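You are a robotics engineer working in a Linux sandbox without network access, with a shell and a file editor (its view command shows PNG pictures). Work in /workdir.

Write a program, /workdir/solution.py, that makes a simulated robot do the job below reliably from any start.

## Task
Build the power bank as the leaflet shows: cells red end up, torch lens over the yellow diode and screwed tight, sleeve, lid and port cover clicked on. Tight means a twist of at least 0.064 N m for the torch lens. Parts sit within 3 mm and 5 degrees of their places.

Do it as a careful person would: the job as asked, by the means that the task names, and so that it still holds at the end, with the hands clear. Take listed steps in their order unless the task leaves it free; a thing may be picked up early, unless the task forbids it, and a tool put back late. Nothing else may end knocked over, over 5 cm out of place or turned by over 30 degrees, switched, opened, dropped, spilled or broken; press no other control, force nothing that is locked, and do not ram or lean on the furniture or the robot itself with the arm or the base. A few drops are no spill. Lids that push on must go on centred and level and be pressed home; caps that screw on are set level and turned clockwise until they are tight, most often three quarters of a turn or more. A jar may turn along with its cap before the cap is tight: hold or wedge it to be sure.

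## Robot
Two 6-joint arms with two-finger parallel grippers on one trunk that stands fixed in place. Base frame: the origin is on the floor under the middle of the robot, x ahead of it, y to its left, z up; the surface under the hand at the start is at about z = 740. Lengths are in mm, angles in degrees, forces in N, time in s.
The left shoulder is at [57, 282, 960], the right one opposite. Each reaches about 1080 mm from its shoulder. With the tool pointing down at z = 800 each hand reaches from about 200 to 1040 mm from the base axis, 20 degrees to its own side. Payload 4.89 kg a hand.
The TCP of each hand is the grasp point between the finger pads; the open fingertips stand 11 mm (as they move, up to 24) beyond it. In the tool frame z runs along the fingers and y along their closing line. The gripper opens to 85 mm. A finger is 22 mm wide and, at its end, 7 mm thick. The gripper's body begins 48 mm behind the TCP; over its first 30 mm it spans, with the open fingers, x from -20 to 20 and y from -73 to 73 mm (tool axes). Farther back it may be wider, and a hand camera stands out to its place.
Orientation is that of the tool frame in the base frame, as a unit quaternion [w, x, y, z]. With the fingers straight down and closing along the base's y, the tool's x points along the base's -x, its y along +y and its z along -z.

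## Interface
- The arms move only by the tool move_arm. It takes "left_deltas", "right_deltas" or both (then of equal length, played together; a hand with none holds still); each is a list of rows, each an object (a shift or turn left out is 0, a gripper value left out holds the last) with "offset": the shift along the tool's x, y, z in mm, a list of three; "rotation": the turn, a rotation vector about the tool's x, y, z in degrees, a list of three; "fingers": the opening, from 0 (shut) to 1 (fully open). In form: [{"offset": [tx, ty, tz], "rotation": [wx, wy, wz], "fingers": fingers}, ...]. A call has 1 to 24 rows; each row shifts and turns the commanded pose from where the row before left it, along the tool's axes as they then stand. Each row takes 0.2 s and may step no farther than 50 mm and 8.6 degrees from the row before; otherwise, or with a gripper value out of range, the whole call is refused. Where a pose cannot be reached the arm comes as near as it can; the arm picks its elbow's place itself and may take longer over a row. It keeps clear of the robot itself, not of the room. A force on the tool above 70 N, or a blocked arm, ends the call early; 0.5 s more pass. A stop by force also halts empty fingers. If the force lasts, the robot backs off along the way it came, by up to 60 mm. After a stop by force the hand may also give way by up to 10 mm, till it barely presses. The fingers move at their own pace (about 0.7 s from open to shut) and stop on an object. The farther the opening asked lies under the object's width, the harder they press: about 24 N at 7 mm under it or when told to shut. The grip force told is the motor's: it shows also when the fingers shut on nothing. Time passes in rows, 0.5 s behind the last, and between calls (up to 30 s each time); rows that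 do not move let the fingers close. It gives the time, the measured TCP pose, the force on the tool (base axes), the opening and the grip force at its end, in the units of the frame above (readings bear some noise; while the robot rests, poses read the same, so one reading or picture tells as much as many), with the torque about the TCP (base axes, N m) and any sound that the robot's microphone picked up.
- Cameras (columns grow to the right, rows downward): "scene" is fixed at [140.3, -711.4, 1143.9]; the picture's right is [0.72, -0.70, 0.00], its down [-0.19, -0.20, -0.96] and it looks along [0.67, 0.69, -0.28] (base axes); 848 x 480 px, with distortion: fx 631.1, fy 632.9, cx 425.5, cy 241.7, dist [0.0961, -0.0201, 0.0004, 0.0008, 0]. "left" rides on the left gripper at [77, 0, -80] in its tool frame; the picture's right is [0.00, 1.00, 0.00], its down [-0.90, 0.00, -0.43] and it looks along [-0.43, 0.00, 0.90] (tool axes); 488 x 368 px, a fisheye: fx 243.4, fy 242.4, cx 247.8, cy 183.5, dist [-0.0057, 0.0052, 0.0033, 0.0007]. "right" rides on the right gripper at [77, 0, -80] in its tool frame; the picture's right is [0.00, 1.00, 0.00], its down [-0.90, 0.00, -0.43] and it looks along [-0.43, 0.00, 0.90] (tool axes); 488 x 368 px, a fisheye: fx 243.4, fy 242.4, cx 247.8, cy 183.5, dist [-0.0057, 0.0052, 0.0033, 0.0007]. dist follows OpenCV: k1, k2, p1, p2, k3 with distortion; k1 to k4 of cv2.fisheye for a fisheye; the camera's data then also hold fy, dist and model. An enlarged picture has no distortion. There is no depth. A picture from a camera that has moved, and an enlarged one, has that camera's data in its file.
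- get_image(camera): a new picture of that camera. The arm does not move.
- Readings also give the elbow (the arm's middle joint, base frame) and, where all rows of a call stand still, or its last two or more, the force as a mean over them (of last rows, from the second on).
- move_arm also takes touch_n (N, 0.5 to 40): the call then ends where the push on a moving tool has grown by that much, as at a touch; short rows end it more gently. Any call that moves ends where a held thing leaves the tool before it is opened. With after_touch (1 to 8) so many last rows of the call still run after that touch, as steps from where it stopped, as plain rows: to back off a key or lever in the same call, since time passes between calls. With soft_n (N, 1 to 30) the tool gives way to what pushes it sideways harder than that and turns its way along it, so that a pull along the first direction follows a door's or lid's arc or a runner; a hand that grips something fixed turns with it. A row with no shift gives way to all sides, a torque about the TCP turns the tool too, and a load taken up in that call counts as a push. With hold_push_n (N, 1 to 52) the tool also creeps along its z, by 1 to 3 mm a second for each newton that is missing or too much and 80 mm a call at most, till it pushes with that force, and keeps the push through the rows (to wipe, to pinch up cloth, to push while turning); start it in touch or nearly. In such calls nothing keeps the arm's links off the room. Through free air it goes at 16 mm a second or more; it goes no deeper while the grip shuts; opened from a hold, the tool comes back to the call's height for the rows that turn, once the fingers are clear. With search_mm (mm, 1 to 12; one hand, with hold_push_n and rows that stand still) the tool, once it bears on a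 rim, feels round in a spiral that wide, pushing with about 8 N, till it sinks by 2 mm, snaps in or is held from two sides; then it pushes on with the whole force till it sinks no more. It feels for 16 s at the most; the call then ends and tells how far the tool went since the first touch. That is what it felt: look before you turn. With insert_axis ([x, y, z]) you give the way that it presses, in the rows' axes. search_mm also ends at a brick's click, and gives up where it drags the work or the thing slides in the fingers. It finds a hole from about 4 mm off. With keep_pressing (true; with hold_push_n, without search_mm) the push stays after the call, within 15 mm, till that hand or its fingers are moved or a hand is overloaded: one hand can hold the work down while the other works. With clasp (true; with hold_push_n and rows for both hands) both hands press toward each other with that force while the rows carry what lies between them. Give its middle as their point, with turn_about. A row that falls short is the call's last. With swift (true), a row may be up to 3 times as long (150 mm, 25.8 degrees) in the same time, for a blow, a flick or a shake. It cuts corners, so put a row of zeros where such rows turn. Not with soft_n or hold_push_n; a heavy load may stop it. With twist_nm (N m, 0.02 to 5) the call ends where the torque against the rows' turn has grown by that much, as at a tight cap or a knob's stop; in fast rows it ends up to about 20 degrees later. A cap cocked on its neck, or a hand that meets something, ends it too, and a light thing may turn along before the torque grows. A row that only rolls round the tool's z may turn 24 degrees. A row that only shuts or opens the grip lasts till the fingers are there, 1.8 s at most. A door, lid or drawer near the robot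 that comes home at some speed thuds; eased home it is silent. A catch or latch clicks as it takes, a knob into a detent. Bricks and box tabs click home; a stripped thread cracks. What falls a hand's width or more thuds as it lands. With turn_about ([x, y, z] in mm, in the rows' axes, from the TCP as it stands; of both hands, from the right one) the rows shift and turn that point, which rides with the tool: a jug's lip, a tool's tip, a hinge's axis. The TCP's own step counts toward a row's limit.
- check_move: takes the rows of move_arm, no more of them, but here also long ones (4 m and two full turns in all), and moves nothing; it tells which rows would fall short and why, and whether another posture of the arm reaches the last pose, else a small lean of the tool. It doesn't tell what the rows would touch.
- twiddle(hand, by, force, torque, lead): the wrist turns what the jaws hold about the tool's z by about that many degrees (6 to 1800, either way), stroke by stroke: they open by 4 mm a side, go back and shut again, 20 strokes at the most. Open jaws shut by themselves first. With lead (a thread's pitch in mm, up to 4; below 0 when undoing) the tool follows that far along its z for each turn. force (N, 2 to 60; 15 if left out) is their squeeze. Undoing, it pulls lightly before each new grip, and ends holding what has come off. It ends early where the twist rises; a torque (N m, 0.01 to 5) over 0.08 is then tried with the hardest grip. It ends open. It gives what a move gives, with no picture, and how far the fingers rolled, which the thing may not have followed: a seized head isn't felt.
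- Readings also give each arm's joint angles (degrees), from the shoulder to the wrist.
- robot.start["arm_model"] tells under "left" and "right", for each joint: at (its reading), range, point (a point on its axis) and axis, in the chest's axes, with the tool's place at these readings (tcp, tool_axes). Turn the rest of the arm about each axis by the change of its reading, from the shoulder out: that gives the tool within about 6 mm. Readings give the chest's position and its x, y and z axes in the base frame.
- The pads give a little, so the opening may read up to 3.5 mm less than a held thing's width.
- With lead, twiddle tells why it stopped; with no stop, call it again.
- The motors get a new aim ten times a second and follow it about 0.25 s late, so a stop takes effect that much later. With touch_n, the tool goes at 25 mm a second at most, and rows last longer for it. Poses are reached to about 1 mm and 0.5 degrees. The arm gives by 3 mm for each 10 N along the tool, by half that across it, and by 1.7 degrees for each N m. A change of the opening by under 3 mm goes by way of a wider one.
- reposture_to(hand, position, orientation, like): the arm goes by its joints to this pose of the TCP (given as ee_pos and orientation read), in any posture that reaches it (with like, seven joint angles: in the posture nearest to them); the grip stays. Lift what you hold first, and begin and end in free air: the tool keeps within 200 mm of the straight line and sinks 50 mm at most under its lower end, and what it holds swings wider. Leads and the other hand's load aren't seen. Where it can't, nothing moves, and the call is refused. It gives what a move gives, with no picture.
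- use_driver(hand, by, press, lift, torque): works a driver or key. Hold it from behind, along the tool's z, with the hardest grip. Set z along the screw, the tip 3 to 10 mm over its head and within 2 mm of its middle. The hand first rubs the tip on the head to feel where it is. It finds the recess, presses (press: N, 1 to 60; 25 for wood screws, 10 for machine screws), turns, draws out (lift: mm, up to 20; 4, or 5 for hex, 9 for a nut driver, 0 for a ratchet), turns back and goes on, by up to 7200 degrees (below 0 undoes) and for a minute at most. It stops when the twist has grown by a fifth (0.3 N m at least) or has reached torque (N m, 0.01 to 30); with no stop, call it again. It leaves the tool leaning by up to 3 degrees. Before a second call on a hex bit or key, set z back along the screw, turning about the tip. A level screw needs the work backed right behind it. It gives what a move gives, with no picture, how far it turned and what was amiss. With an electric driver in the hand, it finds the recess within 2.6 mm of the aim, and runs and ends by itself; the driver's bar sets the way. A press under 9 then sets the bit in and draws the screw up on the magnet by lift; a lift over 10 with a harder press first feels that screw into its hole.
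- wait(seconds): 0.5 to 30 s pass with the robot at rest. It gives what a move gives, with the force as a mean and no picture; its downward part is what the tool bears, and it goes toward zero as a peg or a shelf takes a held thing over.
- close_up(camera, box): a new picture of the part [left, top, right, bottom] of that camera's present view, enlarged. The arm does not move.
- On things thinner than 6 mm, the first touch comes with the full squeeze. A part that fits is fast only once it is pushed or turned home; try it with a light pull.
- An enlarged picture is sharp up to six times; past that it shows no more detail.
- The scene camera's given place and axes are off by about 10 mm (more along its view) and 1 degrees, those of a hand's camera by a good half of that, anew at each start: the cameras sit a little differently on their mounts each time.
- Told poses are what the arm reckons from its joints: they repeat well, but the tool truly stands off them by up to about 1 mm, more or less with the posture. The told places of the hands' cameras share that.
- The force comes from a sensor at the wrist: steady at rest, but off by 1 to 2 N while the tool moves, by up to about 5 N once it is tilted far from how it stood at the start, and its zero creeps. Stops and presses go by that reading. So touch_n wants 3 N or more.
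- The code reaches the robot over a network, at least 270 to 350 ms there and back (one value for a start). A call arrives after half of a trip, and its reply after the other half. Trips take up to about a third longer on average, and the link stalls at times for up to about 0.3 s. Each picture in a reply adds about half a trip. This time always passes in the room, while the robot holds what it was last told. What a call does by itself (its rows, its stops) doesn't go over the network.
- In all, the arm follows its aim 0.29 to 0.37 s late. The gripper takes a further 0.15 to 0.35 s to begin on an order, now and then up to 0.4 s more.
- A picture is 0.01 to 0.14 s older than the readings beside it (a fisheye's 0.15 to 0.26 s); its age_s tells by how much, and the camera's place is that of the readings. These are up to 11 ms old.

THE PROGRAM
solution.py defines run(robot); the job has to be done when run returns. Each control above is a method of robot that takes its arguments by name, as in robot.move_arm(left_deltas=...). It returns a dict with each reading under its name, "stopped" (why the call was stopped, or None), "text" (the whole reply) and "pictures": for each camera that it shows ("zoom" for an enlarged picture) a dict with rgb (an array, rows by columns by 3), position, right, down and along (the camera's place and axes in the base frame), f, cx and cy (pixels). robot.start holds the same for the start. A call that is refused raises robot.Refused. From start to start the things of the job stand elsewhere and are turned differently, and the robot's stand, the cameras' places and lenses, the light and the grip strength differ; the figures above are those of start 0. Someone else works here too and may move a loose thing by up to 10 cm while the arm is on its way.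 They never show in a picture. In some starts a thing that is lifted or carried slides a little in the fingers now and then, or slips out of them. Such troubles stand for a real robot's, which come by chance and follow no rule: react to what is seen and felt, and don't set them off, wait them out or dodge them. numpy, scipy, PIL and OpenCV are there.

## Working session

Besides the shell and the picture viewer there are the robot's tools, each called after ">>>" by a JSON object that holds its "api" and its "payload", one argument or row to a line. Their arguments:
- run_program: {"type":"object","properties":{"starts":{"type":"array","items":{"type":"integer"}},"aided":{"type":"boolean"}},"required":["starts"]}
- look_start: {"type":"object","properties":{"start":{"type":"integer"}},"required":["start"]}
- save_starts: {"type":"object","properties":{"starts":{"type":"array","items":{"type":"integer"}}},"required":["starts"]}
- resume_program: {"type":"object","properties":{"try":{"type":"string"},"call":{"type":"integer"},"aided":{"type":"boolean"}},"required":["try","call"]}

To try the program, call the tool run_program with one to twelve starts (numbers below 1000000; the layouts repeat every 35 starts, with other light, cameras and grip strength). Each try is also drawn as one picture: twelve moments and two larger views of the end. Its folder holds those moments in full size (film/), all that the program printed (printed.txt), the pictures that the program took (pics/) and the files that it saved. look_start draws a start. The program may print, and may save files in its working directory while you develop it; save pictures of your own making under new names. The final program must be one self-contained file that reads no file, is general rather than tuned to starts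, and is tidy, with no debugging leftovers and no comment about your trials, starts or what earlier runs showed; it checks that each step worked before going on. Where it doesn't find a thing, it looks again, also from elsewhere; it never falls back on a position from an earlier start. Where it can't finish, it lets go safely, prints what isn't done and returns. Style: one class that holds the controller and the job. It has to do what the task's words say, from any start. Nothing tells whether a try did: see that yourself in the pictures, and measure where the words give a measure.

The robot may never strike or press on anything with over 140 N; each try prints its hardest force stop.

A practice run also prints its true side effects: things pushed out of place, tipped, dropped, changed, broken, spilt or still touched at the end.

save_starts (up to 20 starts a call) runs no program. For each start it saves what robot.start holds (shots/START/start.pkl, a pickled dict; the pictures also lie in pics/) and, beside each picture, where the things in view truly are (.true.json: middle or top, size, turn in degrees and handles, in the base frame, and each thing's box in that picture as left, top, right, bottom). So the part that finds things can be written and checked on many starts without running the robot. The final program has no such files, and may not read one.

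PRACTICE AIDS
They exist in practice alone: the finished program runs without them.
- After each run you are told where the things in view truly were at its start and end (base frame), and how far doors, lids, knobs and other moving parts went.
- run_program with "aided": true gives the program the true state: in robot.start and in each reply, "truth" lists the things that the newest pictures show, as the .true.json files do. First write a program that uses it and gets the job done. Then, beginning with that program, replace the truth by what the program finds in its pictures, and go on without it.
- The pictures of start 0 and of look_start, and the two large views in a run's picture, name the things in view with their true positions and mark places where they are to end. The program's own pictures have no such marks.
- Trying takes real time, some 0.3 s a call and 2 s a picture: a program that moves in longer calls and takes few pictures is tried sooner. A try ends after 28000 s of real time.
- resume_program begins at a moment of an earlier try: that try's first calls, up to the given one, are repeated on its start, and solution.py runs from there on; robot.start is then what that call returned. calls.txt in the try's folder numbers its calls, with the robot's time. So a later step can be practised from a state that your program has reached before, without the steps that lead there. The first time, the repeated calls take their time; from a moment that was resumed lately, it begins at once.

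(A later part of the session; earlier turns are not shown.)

```bash
cd /workdir; cat src/a_geometry.py src/b_parts.py
```

```text
"""Builds the power bank of the leaflet with two arms and their hand cameras.

Lengths are in mm, angles in degrees and forces in N. Poses are 4 x 4 matrices. A part's own
frame lies in the middle of its underside, with x along its long side and z up.
"""
import itertools
import re
from types import SimpleNamespace as Record

import cv2
import numpy as np
from scipy.optimize import least_squares
from scipy.spatial.transform import Rotation

inv = np.linalg.inv
norm = np.linalg.norm

UP = np.array([0.0, 0.0, 1.0])
FINGERS_DOWN = np.diag([-1.0, 1.0, -1.0, 1.0])


# Poses

def frame(position, axes):
    pose = np.eye(4)
    pose[:3, :3], pose[:3, 3] = axes, position
    return pose


def rigid(x=0.0, y=0.0, z=0.0, yaw=0.0, pitch=0.0):
    cy, sy = np.cos(np.radians(yaw)), np.sin(np.radians(yaw))
    cp, sp = np.cos(np.radians(pitch)), np.sin(np.radians(pitch))
    return np.array([[cy * cp, -sy, cy * sp, x], [sy * cp, cy, sy * sp, y],
                     [-sp, 0, cp, z], [0, 0, 0, 1]])


def nudge(change):
    """The pose of a shift and a rotation vector, given as six numbers."""
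    return frame(change[:3], cv2.Rodrigues(np.radians(change[3:6]))[0])


def shifted(pose, shift):
    return frame(pose[:3, 3] + shift, pose[:3, :3])


def carried(pose, points):
    return np.asarray(points) @ pose[:3, :3].T + pose[:3, 3]


def unit(vectors):
    return vectors / (norm(vectors, axis=-1, keepdims=True) + 1e-12)


def turn_between(first, second):
    """The rotation vector from one pose to another, in the first one's axes."""
    return Rotation.from_matrix(first[:3, :3].T @ second[:3, :3]).as_rotvec(degrees=True)


def heading(vector):
    return np.degrees(np.arctan2(vector[1], vector[0]))


def slant(first, second=UP):
    return np.degrees(np.arccos(np.clip(first @ second, -1, 1)))


def wrapped(angle):
    return (angle + 180) % 360 - 180


# Solids: rows of middle (3), axes (9), half sizes (3) and whether it is a cylinder (1)

NOTHING = np.empty((0, 16))


def block(xs, ys, zs, cylinder=False):
    spans = np.array([xs, ys, zs], float)
    return np.r_[spans.mean(1), np.eye(3).ravel(), abs(spans[:, 1] - spans[:, 0]) / 2, cylinder][None]


def slab(length, width, low, high, x=0.0, y=0.0, cylinder=False):
    return block((x - length / 2, x + length / 2), (y - width / 2, y + width / 2), (low, high), cylinder)


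def post(diameter, low, high, x=0.0, y=0.0):
    return slab(diameter, diameter, low, high, x, y, cylinder=True)


def walls(length, width, low, high, thickness):
    return np.vstack([slab(thickness, width, low, high, x=s * (length - thickness) / 2) for s in (-1, 1)]
                     + [slab(length, thickness, low, high, y=s * (width - thickness) / 2) for s in (-1, 1)])


def posed(pose, solids):
    axes = solids[:, 3:12].reshape(-1, 3) @ pose[:3, :3].T
    return np.c_[carried(pose, solids[:, :3]), axes.reshape(-1, 9), solids[:, 12:]]


def grown(solids, margin):
    return np.c_[solids[:, :12], np.maximum(solids[:, 12:15] + margin, 0.01), solids[:, 15]]


def extent(solids, directions):
    """How far each solid reaches from its middle along each of its directions."""
    spans = abs(directions @ solids[:, 3:12].reshape(-1, 3, 3).transpose(0, 2, 1)) * solids[:, None, 12:15]
    across = np.where(solids[:, 15:] > 0, np.hypot(spans[..., 0], spans[..., 1]), spans[..., 0] + spans[..., 1])
    return across + spans[..., 2]


def lowest(solids):
    return (solids[:, 2] - extent(solids, UP[None, None])[:, 0]).min()


def clearance(movers, obstacles, enough=30.0):
    """A lower bound of the distance between two sets of solids; below zero they overlap."""
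    sizes = [extent(solids, np.eye(3)[None]) for solids in (movers, obstacles)]
    rough = abs(movers[:, None, :3] - obstacles[None, :, :3]) - sizes[0][:, None] - sizes[1][None]
    i, j = np.nonzero(rough.max(2) < enough)
    if not len(i):
        return enough
    first, second = movers[i], obstacles[j]
    a, b = first[:, 3:12].reshape(-1, 3, 3), second[:, 3:12].reshape(-1, 3, 3)
    crossed = unit(np.cross(a[:, :, None], b[:, None]).reshape(-1, 9, 3))
    directions = np.concatenate([a, b, crossed], 1)
    apart = abs((directions * (first[:, None, :3] - second[:, None, :3])).sum(2))
    gaps = apart - extent(first, directions) - extent(second, directions)
    return min(enough, np.where(norm(directions, axis=2) > 0.5, gaps, -np.inf).max(1).min())


def hidden(points, eye, solids):
    """Which of the points the solids hide from the eye."""
    around, size = np.vstack([points, eye]), extent(solids, np.eye(3)[None])
    solids = solids[((solids[:, :3] + size > around.min(0)) & (solids[:, :3] - size < around.max(0))).all(1)]
    axes = solids[:, 3:12].reshape(-1, 3, 3)
    start = np.einsum("sij,sj->si", axes, eye - solids[:, :3]) / solids[:, 12:15]
    ray = ((points - eye) @ axes.reshape(-1, 3).T).reshape(len(points), len(solids), 3) / solids[:, 12:15] + 1e-12
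    low, high = (-np.sign(ray) - start) / ray, (np.sign(ray) - start) / ray
    enter, leave = np.maximum(low.max(2), 0), np.minimum(high.min(2), 0.995)
    nearest = -(ray[..., :2] * start[:, :2]).sum(2) / (ray[..., :2] ** 2).sum(2)
    off_axis = norm(start[:, :2] + np.clip(nearest, enter, leave)[..., None] * ray[..., :2], axis=2)
    return ((enter < leave) & ((solids[:, 15] == 0) | (off_axis < 1))).any(1)


# Edges: rows of point (3), tangent (3), the normal of a face that has to show (3) and of one that must not (3),
# the colour that is stronger inside (3), the radius of a curved silhouette, its weight, its play and the least
# purity of that colour (1 each)

BRIGHT = np.array([1, 1, 1]) / 3
RED = np.array([1.0, -1.0, 0.0])
GREEN = np.array([-1.0, 1.0, 0.0])
BLUE = np.array([-1.0, 0.0, 1.0])
WHITE = np.array([0.0, 0.0, 1.0])
WARM = np.array([1.0, 0.0, 0.0])
NEAR, FAR = 1, -1


def edges(points, tangents, colour, side=0, face=UP, back=0 * UP, radius=0.0, weight=1.0, play=0.3, purity=-1.0):
    """Edges on a face, or those of a level rim that show on its near or its far side."""
    tangents = np.broadcast_to(unit(np.asarray(tangents, float)), points.shape)
    outward, column = np.cross(tangents, UP), np.ones((len(points), 1))
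    face, back = {0: (face, back), NEAR: (outward, back), FAR: (face, outward)}[side]
    return np.c_[points, tangents, column * face, column * back, column * (*colour, radius, weight, play, purity)]


def moved(pose, rows):
    return np.c_[carried(pose, rows[:, :3]), (rows[:, 3:12].reshape(-1, 3) @ pose[:3, :3].T).reshape(-1, 9), rows[:, 12:]]


def line(start, end, colour, spacing=4.0, **style):
    way = np.subtract(end, start)
    count = max(2, round(norm(way) / spacing))
    return edges(start + (np.arange(count)[:, None] + 0.5) / count * way, way, colour, **style)


def ring(radius, z, colour, x=0.0, y=0.0, count=12, **style):
    angles = (np.arange(count) + 0.5) * 2 * np.pi / count
    cos, sin = np.cos(angles), np.sin(angles)
    return edges(np.c_[x + radius * cos, y + radius * sin, z + 0 * cos], np.c_[-sin, cos, 0 * cos], colour, **style)


def border(length, width, z, colour, corner=4.0, x=0.0, y=0.0, **style):
    a, b = length / 2, width / 2
    sides = [((corner - a, -b), (a - corner, -b)), ((a, corner - b), (a, b - corner)),
             ((a - corner, b), (corner - a, b)), ((-a, b - corner), (-a, corner - b))]
    return np.vstack([line((x + p[0], y + p[1], z), (x + q[0], y + q[1], z), colour, **style) for p, q in sides])


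def outline(length, width, low, high, colour, **style):
    return np.vstack([border(length, width, high, colour, side=FAR, **style),
                      border(length, width, low, colour, side=NEAR, **style)])


def box_silhouette(length, width, low, high, colour, rounding=0.0, skirt=None, **style):
    """The edges of a box against what is behind it, from whichever side it is seen; a skirt is a smaller rim below it."""
    rims = np.divide([rim for rim in (skirt, (length, width, low), (length, width, high)) if rim], (2, 2, 1))
    creases = []
    for yaw in range(0, 360, 90):
        outward, along = rigid(yaw=yaw)[:3, :2].T
        middles = rims * (outward + UP)
        faces = [-UP, *np.cross(along, np.diff(middles, axis=0)), UP]
        creases += [(middle, along * (rim - 3), pair, 0) for middle, rim, pair in zip(middles, rims, zip(faces, faces[1:]))]
        corner = (outward + along) * (rims[-1] - rounding) + (low + high) / 2 * UP
        creases.append((corner, max((high - low) / 2 - 3, 1) * UP, (outward, along), rounding))
    return np.vstack([line(middle - way, middle + way, colour, face=face, back=back, radius=radius, play=0.7, **style)
                      for middle, span, pair, radius in creases for face, back in itertools.permutations(pair)
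                      for way in [span * np.sign(np.cross(face, back) @ span)]])


def flanks(radius, low, high, colour, **style):
    """The two straight edges of a cylinder."""
    return np.vstack([line(a * UP, b * UP, colour, face=0 * UP, radius=radius, **style) for a, b in ((low, high), (high, low))])


def underneath(rows):
    return moved(rigid(pitch=180), rows)


def printed_frame(length, width, z, **style):
    return np.vstack([border(length + s, width + s, z, s * BRIGHT, play=1.0, weight=0.6, **style) for s in (-1, 1)])


BORES = [(21.4 * i, 10.7 * j) for j in (1, -1) for i in range(-2, 3)]
PEGS = (-32.1, 32.1)
NECK, PORTS = 38.0, -26.2


def plate_edges(colour):
    pads = np.vstack([ring(5.05, 2.2, -colour, x, y) for x, y in BORES])
    return [outline(107, 42.8, 0, 2, colour), pads[abs(pads[:, 3]) > 0.6]]


def jig_edges():
    blocks = outline(129.3, 64.75, 2.4, 6.6, RED, corner=1.5, spacing=2, radius=1)
    return [blocks[(abs(blocks[:, 0]) > 42) & (abs(blocks[:, 1]) > 14)]]


def cell_top(x=0.0, y=0.0, play=0.3):
    return np.vstack([ring(7.5, 65.5, RED, x, y, 20, play=play), ring(4.1, 66, -RED, x, y, play=play)])


def cell_side():
    green = dict(play=0.6, purity=0.05)
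    return np.vstack([ring(9.1, 59.7, RED, count=32, side=NEAR, play=0.6, purity=0.25),
                      flanks(9, 60, 63.5, RED, spacing=2, purity=0.25), flanks(9, 2, 58, GREEN, **green),
                      ring(8.8, 1.5, GREEN, count=24, side=NEAR, back=-UP, **green),
                      underneath(ring(8.8, -1.5, GREEN, count=24, side=FAR, **green))])


def lens_band():
    """The chrome band of a lens on its side, and the bore in the end that mirrors the ground."""
    silver, style = BLUE + BRIGHT / 3, dict(count=32, play=0.7, side=NEAR)
    return np.vstack([ring(12.1, 0, silver, **style), ring(12.1, 13.8, -silver, **style),
                      flanks(12.2, 1, 13, silver, play=0.7, weight=0.3),
                      underneath(ring(8, 0, BLUE - BRIGHT / 2, count=20, play=0.7, weight=2))])


def logo():
    """The two lines of white print, which tell the sleeve's top from its bottom."""
    lines = np.vstack([line((x * half, -26, z), (-x * half, -26, z), WHITE, 2.5, face=np.array([0, -1, 0]), play=0.6)
                       for half, z, x in ((26, 27.6, -1), (26, 35.1, 1), (24, 45.4, -1), (24, 56.2, 1))])
    return np.vstack([lines, moved(rigid(yaw=180), lines)])


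def kind(name, height, period, solids, *looks, **fallen):
    """A kind of part: the turn after which it is the same again, its solids and its edges.

    looks are ways in which it shows from above; the other sets of edges serve when it has fallen over.
    """
    solids = np.vstack(solids)
    tilts = {"upright": (0, 50), "all_round": (10, 180), "on_side": (50, 120), "upside_down": (150, 180)}
    models = [Record(edges=np.vstack(rows), solids=grown(solids, -1), height=height, relief=10, tilts=tilts[way])
              for way, rows in [("upright", look) for look in looks] + list(fallen.items())]
    return Record(name=name, height=height, period=period, solids=solids, looks=models[:len(looks)], models=models)


def deep_holder(free):
    """The deep holder of which only the free bores look dark."""
    filled = len(BORES) - len(free)
    bores = [ring(9.6, 30, -BRIGHT, x, y, 12 + filled) for x, y in free]
    webs = [slab(110, 2, 0, 30)] + [slab(2, 46, 0, 30, x + 10.7) for x, _ in BORES[:4]]
    return kind("deep holder", 30, 180, [walls(110, 46, 0, 30, 2)] + webs,
                bores + [border(110, 46, 30, -BRIGHT, side=FAR, weight=0 if filled else 0.5)],
                all_round=bores + [box_silhouette(110, 46, 0, 30, -BRIGHT)])


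CONTACT_HOLES = np.vstack([ring(5.2, 11.5, -WHITE, x, y, 8) for x, y in BORES])
KINDS = {kind.name: kind for kind in (
    kind("jig", 7, 180, [slab(130, 66, 0, 5), walls(116, 52, 0, 10, 2)], jig_edges()),
    kind("minus plate", 2, 180, [slab(107, 42.8, 0, 2)], plate_edges(BLUE)),
    deep_holder(BORES),
    kind("cell", 65, 0, [post(18, 0, 65)],
         [cell_top(), ring(9, 1.6, GREEN, count=24, side=NEAR, weight=0), flanks(9.2, 2, 54, GREEN, weight=0)],
         all_round=[cell_side(), ring(7.5, 65.3, RED, count=8, weight=0.5)]),
    kind("cell pack", 65, 180, [slab(104, 40, 0, 65)], [cell_top(x, y, 1.0) for x, y in BORES]),
    kind("shallow holder", 11.5, 180,
         [walls(110, 46, 0, 11.5, 2), slab(110, 46, 9.5, 11.5)] + [post(4, 11.5, 19.5, x) for x in PEGS],
         [CONTACT_HOLES, border(110, 46, 11.5, WHITE)],
         all_round=[CONTACT_HOLES, box_silhouette(110, 46, 0, 11.5, WHITE)]
         + [underneath(ring(9.5, 0, -WHITE, x, y)) for x, y in BORES]),
    kind("plus plate", 2, 180, [slab(107, 42.8, 0, 2)], plate_edges(RED)),
    kind("circuit board", 1.6, 360, [slab(98, 36, 0, 1.6), post(11.6, 1.6, 4.5, 42.4)],
         [outline(98.1, 36.2, 1, 1.7, GREEN, corner=2), ring(5.5, 5.4, WARM, 42.4, count=24, side=FAR),
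          ring(5.5, 1.6, WARM, 42.4, count=24, side=NEAR)]),
    kind("sleeve", 74, 180, [walls(116, 52, 0, 74, 2)],
         [outline(116.1, 51.7, 0.5, 74.1, RED, corner=6), border(111.2, 46.7, 74, -WARM, corner=5)],
         all_round=[box_silhouette(116, 52, 0.4, 73.6, RED, 6), logo()]),
    kind("lid", 14, 360, [slab(116, 52, 5, 14), slab(111, 47, 0, 5), post(14, 14, 20, NECK)],
         [border(115.9, 51.5, 13.5, -BRIGHT, corner=6, side=FAR), ring(6.9, 20.1, BRIGHT, NECK, count=20, side=FAR),
          printed_frame(27.9, 35, 14, x=-25.9)]
         + [printed_frame(12.3, 5.4, 14, x=-25.9, y=y, corner=1.5) for y in (-6.6, 6.6)],
         all_round=[box_silhouette(116, 51.6, 5.3, 13.5, -BRIGHT, 4, (110.5, 46.5, 0)), printed_frame(27.9, 35, 14, x=-25.9)]),
    kind("torch lens", 15, 0, [post(25, 0, 14)],
         [ring(9.5, 15.1, 3 * GREEN, count=24), ring(11.8, 14.9, BLUE + BRIGHT / 3, count=24, side=FAR)],
         [ring(11.95, 14.3, WHITE, count=24)],
         on_side=[lens_band()],
         upside_down=[underneath(ring(12.75, 0, WHITE, count=24, play=0.7)),
                      underneath(ring(8, 0, -BRIGHT, count=24, side=FAR, play=0.5))]),
    kind("port cover", 4, 180, [slab(34, 26, 0, 4), slab(24, 12, 4, 14)], [outline(33.6, 25.8, 1, 4.2, RED, spacing=2)],
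         all_round=[box_silhouette(33.8, 25.8, 0, 4, RED, 3, spacing=2), box_silhouette(24, 12, 4, 14, RED, spacing=2, weight=0.3)]),
)}
```

```bash
cd /workdir; cat src/c_vision.py
```

```text
# Matching edge models to pictures

def make_view(picture, mount, blockers):
    """A close-up with the camera's corrected pose and the solids that may block its sight."""
    left, _, right = np.linalg.svd(np.array([picture["right"], picture["down"], picture["along"]]).T)
    camera = frame(picture["position"], left @ right) @ mount
    image = cv2.GaussianBlur(picture["rgb"].astype(np.float32), (0, 0), 0.8)
    return Record(image=image, camera=camera, f=picture["f"], centre=(picture["cx"], picture["cy"]), blockers=blockers)


def pixels(view, points):
    seen = carried(inv(view.camera), points)
    return view.centre + view.f * seen[..., :2] / np.maximum(seen[..., 2:], 1.0)


def framed(view, points):
    spots = pixels(view, points)
    return ((spots > 3) & (spots < np.array(view.image.shape[1::-1]) - 4)).all(-1)


def colours_at(view, points, image=None):
    spots = pixels(view, points).astype(np.float32)
    if not spots.size:
        return np.zeros(points.shape)
    return cv2.remap(view.image if image is None else image, spots, None, cv2.INTER_LINEAR,
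                     borderMode=cv2.BORDER_REPLICATE)


def facing_edges(view, model, pose):
    """The model's edges as the camera would see them; normals lie across the line of sight."""
    points, tangents, faces, backs, colours, radii, weights, plays, purities = np.split(
        moved(pose, model.edges), [3, 6, 9, 12, 15, 16, 17, 18], axis=1)
    sight = view.camera[:3, 3] - points
    shows = ((faces * sight).sum(1) >= 0) & ((backs * sight).sum(1) <= 0)
    normals = unit(np.cross(tangents, sight))
    return Record(points=(points + radii * normals)[shows], tangents=tangents[shows], normals=normals[shows],
                  colours=colours[shows], weights=weights[shows, 0], plays=plays[shows, 0], purities=purities[shows, 0],
                  pixel=norm(sight[shows], axis=1) / view.f)


def find_edges(view, model, pose, reach, blockers):
    """How far from each edge of the model, along its normal, the picture shows that edge."""
    seen = facing_edges(view, model, pose)
    blockers = np.vstack([blockers, view.blockers, posed(pose, model.solids)])
    seen.visible = framed(view, seen.points) & ~hidden(seen.points + 0.5 * pose[:3, 2], view.camera[:3, 3], blockers)
    reach = np.maximum(reach, 2 * seen.pixel)[:, None]
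    offsets = np.linspace(-1, 1, 33) * reach
    track = seen.points[:, None] + offsets[..., None] * seen.normals[:, None]

    def contrast(direction, beside=0.0):
        step = (seen.pixel[:, None] * direction)[:, None]
        change = colours_at(view, track + beside - step) - colours_at(view, track + beside + step)
        return (change * seen.colours[:, None]).sum(2)

    along = (seen.pixel[:, None] * seen.tangents)[:, None]
    across = (contrast(seen.normals, along) + contrast(seen.normals, -along)) / 2
    peaks = (across[:, 1:-1] >= across[:, :-2]) & (across[:, 1:-1] > across[:, 2:])
    best = 1 + np.argmax(peaks * across[:, 1:-1] * np.exp(-np.linspace(-1, 1, 31) ** 2), 1)
    rows = np.arange(len(best))
    before, peak, after = (across[rows, best + k] for k in (-1, 0, 1))
    between = np.clip((before - after) / np.minimum(before - 2 * peak + after, -1e-6) / 2, -1, 1)
    seen.offsets = offsets[rows, best] + between * reach[:, 0] / 16
    inside = colours_at(view, (track[rows, best] - 2 * seen.pixel[:, None] * seen.normals)[:, None])[:, 0] + 1
    pure = (inside * seen.colours).sum(1) >= seen.purities * (inside * abs(seen.colours)).sum(1) - 0.01
    seen.found = (seen.visible & pure & peaks[rows, best - 1] & (peak > 3)
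                  & (abs(contrast(seen.tangents)[rows, best]) < 0.7 * peak))
    return seen


def robust_step(slopes, offsets, scale, spread, drift):
    """The change that best removes the offsets, given how far each unknown is expected to drift."""
    change = np.zeros(len(spread))
    noise = 0.15 * np.sqrt(max(len(offsets), 20) / 20)
    for _ in range(5):
        weights = 1 / (1 + ((offsets - slopes @ change) / scale) ** 2) / noise ** 2
        change = np.linalg.solve(slopes.T * weights @ slopes + np.diag(spread ** -2.0),
                                 slopes.T * weights @ offsets - drift / spread ** 2)
    return change


def edge_slopes(seen, pose):
    """How each found edge moves along its normal as everything shifts and turns about the pose."""
    normals, points = seen.normals[seen.found] @ pose[:3, :3], carried(inv(pose), seen.points[seen.found])
    return np.c_[normals, np.radians(np.cross(points, normals))]


def fit_model(views, model, pose, spread, others, mount_spread=None, reaches=(3, 2, 1.5, 1, 0.7, 0.7), least=0.4):
    """Refines a pose, and on request the camera's mount.

    The score is the share of the visible edges that agree; at least the given share of all edges counts as visible.
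    """
    spread = np.r_[spread, [1e-4] * 6 if mount_spread is None else mount_spread]
    drift, mount = np.zeros(12), np.eye(4)
    for reach in reaches:
        slopes, offsets, agreeing, visible, facing = [], [], 0, 0, 0
        for view in views:
            view = Record(**{**vars(view), "camera": view.camera @ mount})
            seen = find_edges(view, model, pose, reach, others)
            slopes.append(np.c_[edge_slopes(seen, pose), -edge_slopes(seen, view.camera)])
            offsets.append(seen.offsets[seen.found])
            agreeing += seen.weights @ (seen.found & (abs(seen.offsets) < seen.plays + 0.6 * seen.pixel))
            visible += seen.weights @ seen.visible
            facing += seen.weights.sum()
        change = robust_step(np.vstack(slopes), np.concatenate(offsets), reach / 3, spread, drift)
        pose, mount, drift = pose @ nudge(change[:6]), mount @ nudge(change[6:]), drift + change
    return Record(pose=pose, mount=mount, score=agreeing / max(visible, least * facing, 1), visible=visible / max(facing, 1))


def merit(fit):
    return fit.score * (2 + fit.visible)


def propose(view, model, guess, radius, yaws, count):
    """Poses within a radius of the guess, in its plane, at which the picture resembles the model."""
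    size = norm(model.edges[:, :2], axis=1).max() + 3
    step = (0.7 if size < 30 else 1.5) * (1.4 if radius > 100 else 1)
    plane = guess @ rigid(z=model.height)
    half, span = int(size / step) + 1, int(radius / step)
    ticks = np.arange(-half - span, half + span + 1) * step
    ground = carried(plane, np.dstack([*np.meshgrid(ticks, ticks), np.zeros((len(ticks),) * 2)]))
    blur = 0.4 * step * view.f / norm(view.camera[:3, 3] - plane[:3, 3])
    flat = colours_at(view, ground, cv2.GaussianBlur(view.image, (0, 0), blur))
    inside = framed(view, ground)[..., None]
    fields, scores, eye = {}, [], carried(inv(plane), view.camera[:3, 3])
    for yaw in yaws:
        seen = facing_edges(view, model, guess @ rigid(yaw=yaw))
        points, tangents = carried(inv(plane), seen.points), seen.tangents @ plane[:3, :3]
        level = (abs(points[:, 2]) < model.relief) & (seen.weights > 0)
        points = points + (eye - points) * (points[:, 2:] / (points[:, 2:] - eye[2]))
        cells = np.clip(np.round(points[:, :2] / step).astype(int) + half, 0, 2 * half)
        score = np.zeros((2 * span + 1,) * 2, np.float32)
        for colour in map(tuple, np.unique(seen.colours[level], axis=0)):
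            if colour not in fields:
                slope = np.dstack(np.gradient(flat @ colour)[::-1]) * inside
                slope /= np.hypot(norm(slope, axis=2, keepdims=True), 3)
                fields[colour] = cv2.GaussianBlur(slope.astype(np.float32), (0, 0), 0.7)
            mine = level & (seen.colours == colour).all(1)
            template = np.zeros((2 * half + 1, 2 * half + 1, 2), np.float32)
            np.add.at(template, (cells[mine, 1], cells[mine, 0]), np.c_[-tangents[mine, 1], tangents[mine, 0]])
            score += cv2.matchTemplate(fields[colour], template, cv2.TM_CCORR) / level.sum()
        scores.append(score)
    best = np.max(scores, 0)
    rows, columns = np.nonzero((best >= cv2.dilate(best, np.ones((9, 9)))) & (best > 0.2))
    return [guess @ rigid((columns[k] - span) * step, (rows[k] - span) * step,
                          yaw=yaws[np.argmax([score[rows[k], columns[k]] for score in scores])])
            for k in np.argsort(-best[rows, columns])[:count]]


def size_of(kind):
    return norm(kind.solids[:, 12:15].max(0))


def middle_of(kind, pose):
    return carried(pose, kind.height / 2 * UP)


def resting(kind, turn):
    """The pose over the ground of a part that is turned that way and touches it."""
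    x, y, _ = middle_of(kind, turn)
    return shifted(turn, (-x, -y, -lowest(posed(turn, kind.solids))))


def swung(kind, pose, turn):
    """The pose turned about the part's middle."""
    return pose @ rigid(z=kind.height / 2) @ nudge([0, 0, 0, *turn]) @ rigid(z=-kind.height / 2)


def fit_freely(views, kind, model, pose, others, reaches):
    spread = [15, 15, 15, 20, 20, 20 if kind.period else 0.001]
    fit = fit_model(views, model, pose, spread, others, reaches=reaches)
    fit.score *= model.tilts[0] - 15 < slant(fit.pose[:3, 2]) < model.tilts[1] + 15
    fit.model, fit.merit = model, merit(fit) * (0.9 if model.tilts[0] else 1)
    return fit


def glimpses(view, kind, grounds, radius, others):
    """How a part that may lie any way up on one of the grounds fits a picture."""
    turns = [(0, pitch, 0) for pitch in (0, 50, 90, 180)] + [(roll, 0, 0) for roll in (50, 90, 130) if kind.period]
    ways = [(model, turn) for model in kind.models for turn in turns if model.tilts[0] <= sum(turn) <= model.tilts[1]]
    leans = [(0, 0, 0)] + ([(0, 22, 0), (0, -22, 0), (22, 0, 0), (-22, 0, 0)] if size_of(kind) > 40 else [])
    core, fits = grown(kind.solids, -min(kind.height / 4, 4)), []
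    for (model, turn), ground in itertools.product(ways, grounds):
        rest = resting(kind, nudge([0, 0, 0, *turn]))
        flat, yaws, swings = model, np.arange(0, kind.period or 1, 5), leans
        if any(turn):
            flat = Record(edges=moved(rest, model.edges), height=1.5 * middle_of(kind, rest)[2], relief=100)
            yaws, swings = np.arange(0, 360, 6), leans + [(0, 0, 180)]
        proposed = [pose @ rest for pose in propose(view, flat, ground, radius, yaws, 30)]
        free = [pose for pose in proposed if clearance(posed(shifted(pose, 8 * UP), core), others) > -3]
        fits += [fit_freely([view], kind, model, swung(kind, pose, swing @ rest[:3, :3]), others, (7, 5, 3, 2, 1.5, 1))
                 for pose in free[:4 if size_of(kind) > 40 else 10] for swing in swings]
    return fits


def score_if_rocking(views, fit, others):
    """The score of a lying round part, which may have rolled a little from picture to picture."""
    singles = [fit_model([view], fit.model, fit.pose, [2, 2, 0.3, 1, 1, 0.001], others, reaches=(4, 3, 2, 1.5, 1, 1))
               for view in views]
    return max(fit.score, np.median([single.score for single in singles]) - 0.05)
```

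```bash
cd /workdir; cat src/d_robot.py src/e_job.py
```

```text
# The hand and the arm

WRIST_TO_TCP, WRIST_LINK, SIDE_OFFSET, FULL_STRETCH = 242.0, 100.0, 134.0, 817.0
PALM = slab(40, 146, -100, -48)
HAND_BODY = np.vstack([PALM, post(76, -150, -88), block((-54, -20), (-20, 20), (-115, -72)),
                       block((38, 101), (-15, 15), (-112, -74)), post(92, -295, -150)])


def finger_length(opening):
    """How far the fingertips stand beyond the TCP."""
    return np.interp(opening, [0, 18, 36, 46, 60, 85], [24.1, 24.4, 23.2, 21.7, 19.1, 11.1])


def finger_solids(opening, closing_to=85.0):
    tip, inner = finger_length(min(opening, closing_to)), min(opening, closing_to) / 2
    sections = ((11, 8, tip - 10, tip), (11, 13, tip - 37, tip - 10), (20, 30, -48, tip - 36))
    return np.vstack([block((-x, x), (side * inner, side * (opening / 2 + thickness)), (back, front))
                      for side in (-1, 1) for x, thickness, back, front in sections])


def hand_solids(opening, closing_to=85.0):
    return np.vstack([finger_solids(opening, closing_to), HAND_BODY])


def posture(arm, pose):
    """The stretch that is left, the turn of the last joint and the wrist's height over the shoulder."""
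    wrist = pose[:3, 3] - WRIST_TO_TCP * pose[:3, 2] - arm.base
    azimuth = np.arctan2(wrist[1], wrist[0]) + arm.side * np.arcsin(SIDE_OFFSET / np.hypot(wrist[0], wrist[1]))
    outward = np.array([np.cos(azimuth), np.sin(azimuth), 0])
    link = unit((pose[:3, 2] @ outward) * UP - pose[2, 2] * outward)
    joint = wrist - WRIST_LINK * link
    return Record(slack=FULL_STRETCH - np.hypot(joint @ outward, joint[2]), outward=outward,
                  roll=np.degrees(np.arctan2(-pose[:3, 1] @ link, -pose[:3, 0] @ link)), height=min(wrist[2], joint[2]))


def within_reach(arm, pose, slack=4.0):
    """The pose, drawn towards the shoulder as far as the arm needs."""
    for _ in range(5):
        joints = posture(arm, pose)
        if joints.slack > slack - 0.1:
            break
        pose = shifted(pose, (joints.slack - slack) * joints.outward)
    return pose


def between(arm, start, end):
    """Poses from start to end that keep the last joint within its range."""
    rolls = np.array([posture(arm, start).roll, posture(arm, end).roll])
    first, last = start @ rigid(yaw=rolls[0]), end @ rigid(yaw=rolls[1])
    shift, turn = end[:3, 3] - start[:3, 3], turn_between(first, last)
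    count = 1 + int(max(norm(shift) / 40, (norm(turn) + abs(rolls[1] - rolls[0])) / 8))
    return [shifted(first, t * shift) @ nudge(np.r_[0, 0, 0, t * turn]) @ rigid(yaw=-rolls @ (1 - t, t))
            for t in np.linspace(0, 1, count + 1)]


def column(arm, pose, rise):
    """Poses that lead from above down to a pose, without moving along the fingers' closing line."""
    way = unit(UP - pose[2, 1] * pose[:3, 1])
    return [within_reach(arm, shifted(pose, way * height), 2)
            for height in np.linspace(rise, 0, 2 + int(max(rise, 0) / 25))]


def rows_through(start, route, step):
    """The rows of move_arm for a route of poses and finger openings, and the pose after each row."""
    rows, reached = [], []
    for end in route:
        if np.isscalar(end):
            rows.append({"fingers": min(end / 85, 1.0)})
            reached.append(start)
            continue
        shift, turn = end[:3, 3] - start[:3, 3], turn_between(start, end)
        count = 1 + int(max(norm(shift) / (step + 0.01), norm(turn) / 8.4))
        for k in range(count):
            before, after = (shifted(start, shift * t) @ nudge(np.r_[0, 0, 0, turn * t])
                             for t in (k / count, (k + 1) / count))
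            rows.append({"offset": (shift @ before[:3, :3] / count).tolist(), "rotation": (turn / count).tolist()})
            reached.append(after)
        start = end
    return rows, reached


# The job

def grip(width, top, tips, span=0.0, fitting=(-1, -1), base=rigid(), scrapes=False):
    """A way to take a part: between faces that far apart and that high, up to span beside their middle.

    tips are the heights of the fingertips, in order of preference. fitting is the hand's greatest tilt and
    shift for fitting the part; without it the grip only serves to move the part. The fingers come down
    the z of the base, a frame in the part's own, and close along its y. In a grip that scrapes,
    the corners of the tilted fingers feel for the ground and close along it.
    """
    return Record(width=width, top=top, tips=tips, span=span, fitting=fitting, base=base, scrapes=scrapes)


def thin_grips(width, top):
    return [grip(width, top, (-2.5,), 42, (24, 30)), grip(width, top, (-0.6,), 42, (24, 30), scrapes=True)]


GRIPS = {"minus plate": thin_grips(42.8, 2),
         "deep holder": [grip(46, 30, (14, 20), 45, (24, 30))],
         "cell": [grip(18, 65, (49,), fitting=(24, 0))],
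         "shallow holder": [grip(46, 11.5, (3, 5.5, 7.5), 45, (24, 30))],
         "plus plate": thin_grips(42.8, 2),
         "circuit board": thin_grips(36, 1.6),
         "sleeve": [grip(52, 74, (54,), 45, (16, 15))],
         "lid": [grip(52, 14, (6.5, 1), 45, (16, 15))],
         "torch lens": [grip(25, 14, (3,), fitting=(0, 0))],
         "port cover": [grip(12, 14, (4.2,), fitting=(16, 0)), grip(24, 14, (4.2,), base=rigid(yaw=90))]}


def step(name, on, z, lead, x=0.0, y=0.0, yaw=0.0, ledge=-np.inf, falls=False, clicks=0.0, pull=0.0, screws=False):
    """A part's place over the mat, centred on the part that it goes on.

    lead is how far it slides in, ledge how high over that place the fingertips have to stop,
    falls whether it drops the rest of the way, clicks the hardest push for its catch, and pull
    how far the hand pulls to try that catch.
    """
    return Record(name=name, on=KINDS[on] if isinstance(on, str) else on, offset=rigid(x, y, z, yaw),
                  lead=lead, ledge=ledge, falls=falls, clicks=clicks, pull=pull, screws=screws)


STEPS = [step("minus plate", "jig", 4, 0, ledge=7.5, falls=True),
         step("deep holder", "jig", 6, 4),
         *[step("cell", deep_holder(BORES[count:]), 6, 12, x, y, ledge=67, falls=True) for count, (x, y) in enumerate(BORES)],
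         step("shallow holder", "cell pack", 61.5, 9.5),
         step("plus plate", "shallow holder", 73, 6, ledge=0),
         step("circuit board", "plus plate", 75, 4, ledge=0),
         step("sleeve", "circuit board", 10, 68, clicks=20, pull=3.5),
         step("lid", "sleeve", 79.5, 5, clicks=24, pull=3.5),
         step("torch lens", "lid", 93.5, 7, NECK, screws=True),
         step("port cover", "lid", 93.5, 3, PORTS, yaw=90, clicks=11)]
LEVELS = {"jig": 0.0, "cell pack": 6.0, **{step.name: step.offset[2, 3] for step in STEPS}}
FEELING = [(0, 0), (1, 0), (-1, 0), (0, 1), (0, -1), (1.5, 1.5), (-1.5, 1.5), (-1.5, -1.5), (1.5, -1.5)]
THREAD_LENGTH, THREAD_PITCH = 2.8, 1.0

# The bench around the jig, with x away from the robot and z from the mat up

TABLE_HEIGHT, MAT = 740.0, Record(xs=(-158, 116), ys=(-364, 350), thickness=8.0)
FLOOR = np.vstack([block((-500, 600), (-900, 900), (-60, -MAT.thickness)), block(MAT.xs, MAT.ys, (-30, 0))])
RACK = np.vstack([walls(30, 212, 0, 20, 5)] + [slab(30, 22, 0, 20, y=y) for y in (-63, -21, 21, 63)]
                 + [slab(30, 12, 0, 20, y=y) for y in (-100, 100)])
STANDS = np.vstack([posed(rigid(x, 216), RACK) for x in (-120, -60)]
                   + [slab(length, 6, 0, 8, x, y + side * apart) for side in (-1, 1)
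                      for length, x, y, apart in ((34, -105, -155, 40), (34, -23, -295, 45), (30, 60, -155, 42))])
LEAFLET = posed(rigid(156, 33, -MAT.thickness, pitch=-50.5), block((0, 345), (-212, 212), (-6, 0)))
FURNITURE = np.vstack([LEAFLET, block((165, 375), (-179, 245), (-8, 0)), block((115, 119), (-358, -282), (0, 57)),
                       block((-220, 30), (-700, -389), (-8, 44)), block((-195, 5), (-680, -415), (0, 140)),
                       block((25, 310), (-700, -398), (-8, 15)),
                       block((-120, 180), (366, 600), (-8, 44)), block((-95, 155), (395, 580), (0, 110))])
OVER_THE_JIG = slab(112, 48, 0, 200)
PUT_DOWN_SPOTS = [(x, y) for x in (-235, -300) for y in (0, 130, -130, 260, -260)]

# Where the cameras look, and by how much the hand is turned for it

SURVEYS = [[(x, y, 0) for y in (-290, -100, 90, 280) for x in (-185, 25)],
           [(x, y, 50) for y in (-320, -170, 0, 170, 300) for x in (-90, 140)]]
SEARCH = [(x, y, turn) for turn in (0, 60, -60) for y in (200, 380, 0, -200, -380) for x in (-90, 100, -300)]
FAR_SEARCH = [(-280, y, turn) for turn in (0, 60) for y in (580, -580)]

CRUISE_HEIGHT = 82.0
STEEPEST_TILT = 55.0
GOOD_SCORE, FAIR_SCORE, FAINT_SCORE = 0.75, 0.68, 0.5
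LENS_TORQUE = 0.095
ATTEMPTS = 14

UPRIGHT, UPSIDE_DOWN = [rigid()], [rigid(pitch=180)]
ON_END = [rigid(pitch=pitch) for pitch in (90, -90)]
ON_SIDE = [nudge([0, 0, 0, roll, 0, 0]) for roll in (90, -90)]
LEANING = [rigid(pitch=45) @ rigid(yaw=yaw) for yaw in (0, 90, 180, 270)]
ON_RIDGE = [nudge([0, 0, 0, roll, 0, 0]) for roll in (126, -126)]


def same_poses(kind, pose):
    """All poses in which a part would look the same."""
    return [pose @ rigid(yaw=yaw) for yaw in range(0, 360, kind.period or 15)]


def nearest(poses, wanted):
    return max(poses, key=lambda pose: np.trace(pose[:3, :3].T @ wanted[:3, :3]))


def sits(kind, pose, place, above=2.7):
    """Whether a part is in its place, its underside at most that much too high or too low."""
    error = inv(place) @ nearest(same_poses(kind, pose), place)
    half = kind.solids[:, 12:14].max(0)
    corners = np.array([(x * half[0], y * half[1], 0) for x in (-1, 1) for y in (-1, 1)])
    turn = norm(turn_between(np.eye(4), error)) if kind.period else slant(error[:3, 2])
    return norm(middle_of(kind, error)[:2]) < 2.7 and abs(carried(error, corners)[:, 2]).max() < above and turn < 4


def downward(tools):
    return tools[tools[:, 2, 2] < -np.cos(np.radians(STEEPEST_TILT))]


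def placing_tools(places, hold):
    """Poses of the tool that bring a held part to one of the places with the fingers on either side of it."""
    tools = downward(places @ inv(hold))
    return tools[abs(tools[:, 2, 1]) < 0.2]


def fallen_grips(kind, turn):
    """Ways to take a part that lies turned that way."""
    length, width, top = abs(turn[:3, :3]) @ (*2 * kind.solids[:, 12:14].max(0), kind.height)
    base, tip = rigid(z=kind.height / 2) @ inv(turn) @ rigid(z=-top / 2), max(top / 2 - 7, top - 30)
    return [grip(across, top, (tip, tip + 2.5), max(along / 2 - 12, 6), base=base @ rigid(yaw=yaw))
            for yaw, along, across in ((0, length, width), (90, width, length)) if across < 76]


def grasps(part, fitting):
    """Poses of the tool in a part's frame for fitting it or for only moving it, the handiest first.

    A hand that leans reaches farther; the part then settles square between the fingers.
    """
    kind, up, found = part.kind, part.pose[2, :3], []
    grips = GRIPS[kind.name] + [grip for turn in ON_END + ON_SIDE + UPSIDE_DOWN for grip in fallen_grips(kind, turn)]
    for grip in (grip for grip in grips if slant(grip.base[:3, 2], up) < 60):
        steepest, farthest = grip.fitting if fitting else (48, grip.span)
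        shifts = np.linspace(-grip.span, grip.span, 7) if grip.span else [0]
        yaws = (0, 180) if kind.period == 360 or slant(grip.base[:3, 2]) > 1 else (0,)
        for tilt, lean, shift, (rank, tip), spare, yaw in itertools.product(
                range(-48, 49, 8), (0,) if fitting else (0, -7, 7), shifts, enumerate(grip.tips), (16, 8), yaws):
            sag = (grip.width + spare + 16) / 2 * np.sin(np.radians(abs(lean)))
            if (abs(tilt) > steepest or abs(shift) > farthest or grip.scrapes and abs(tilt) < 16
                    or lean and (not kind.period or tip + 1.7 * sag > grip.top - 3)):
                continue
            middle = grip.base @ rigid(z=tip + sag + 11 * np.sin(np.radians(abs(tilt))), yaw=yaw) @ rigid(shift) @ FINGERS_DOWN
            hand = rigid(pitch=tilt) @ rigid(z=-finger_length(grip.width))
            cost = abs(tilt) / 2.5 + 1.5 * abs(lean) + abs(shift) / 4 + (shift / 15) ** 2 + 3 * rank + (16 - spare) / 2
            tool = shifted(middle @ nudge([0, 0, 0, lean, 0, 0]) @ hand, 3 * grip.scrapes * UP)
            found.append(Record(tool=tool, hold=inv(middle @ hand), cost=cost + 12 * grip.scrapes, scrapes=grip.scrapes,
                                width=grip.width, opening=min(grip.width + spare, 85)))
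    return sorted(found, key=lambda grasp: grasp.cost)
```

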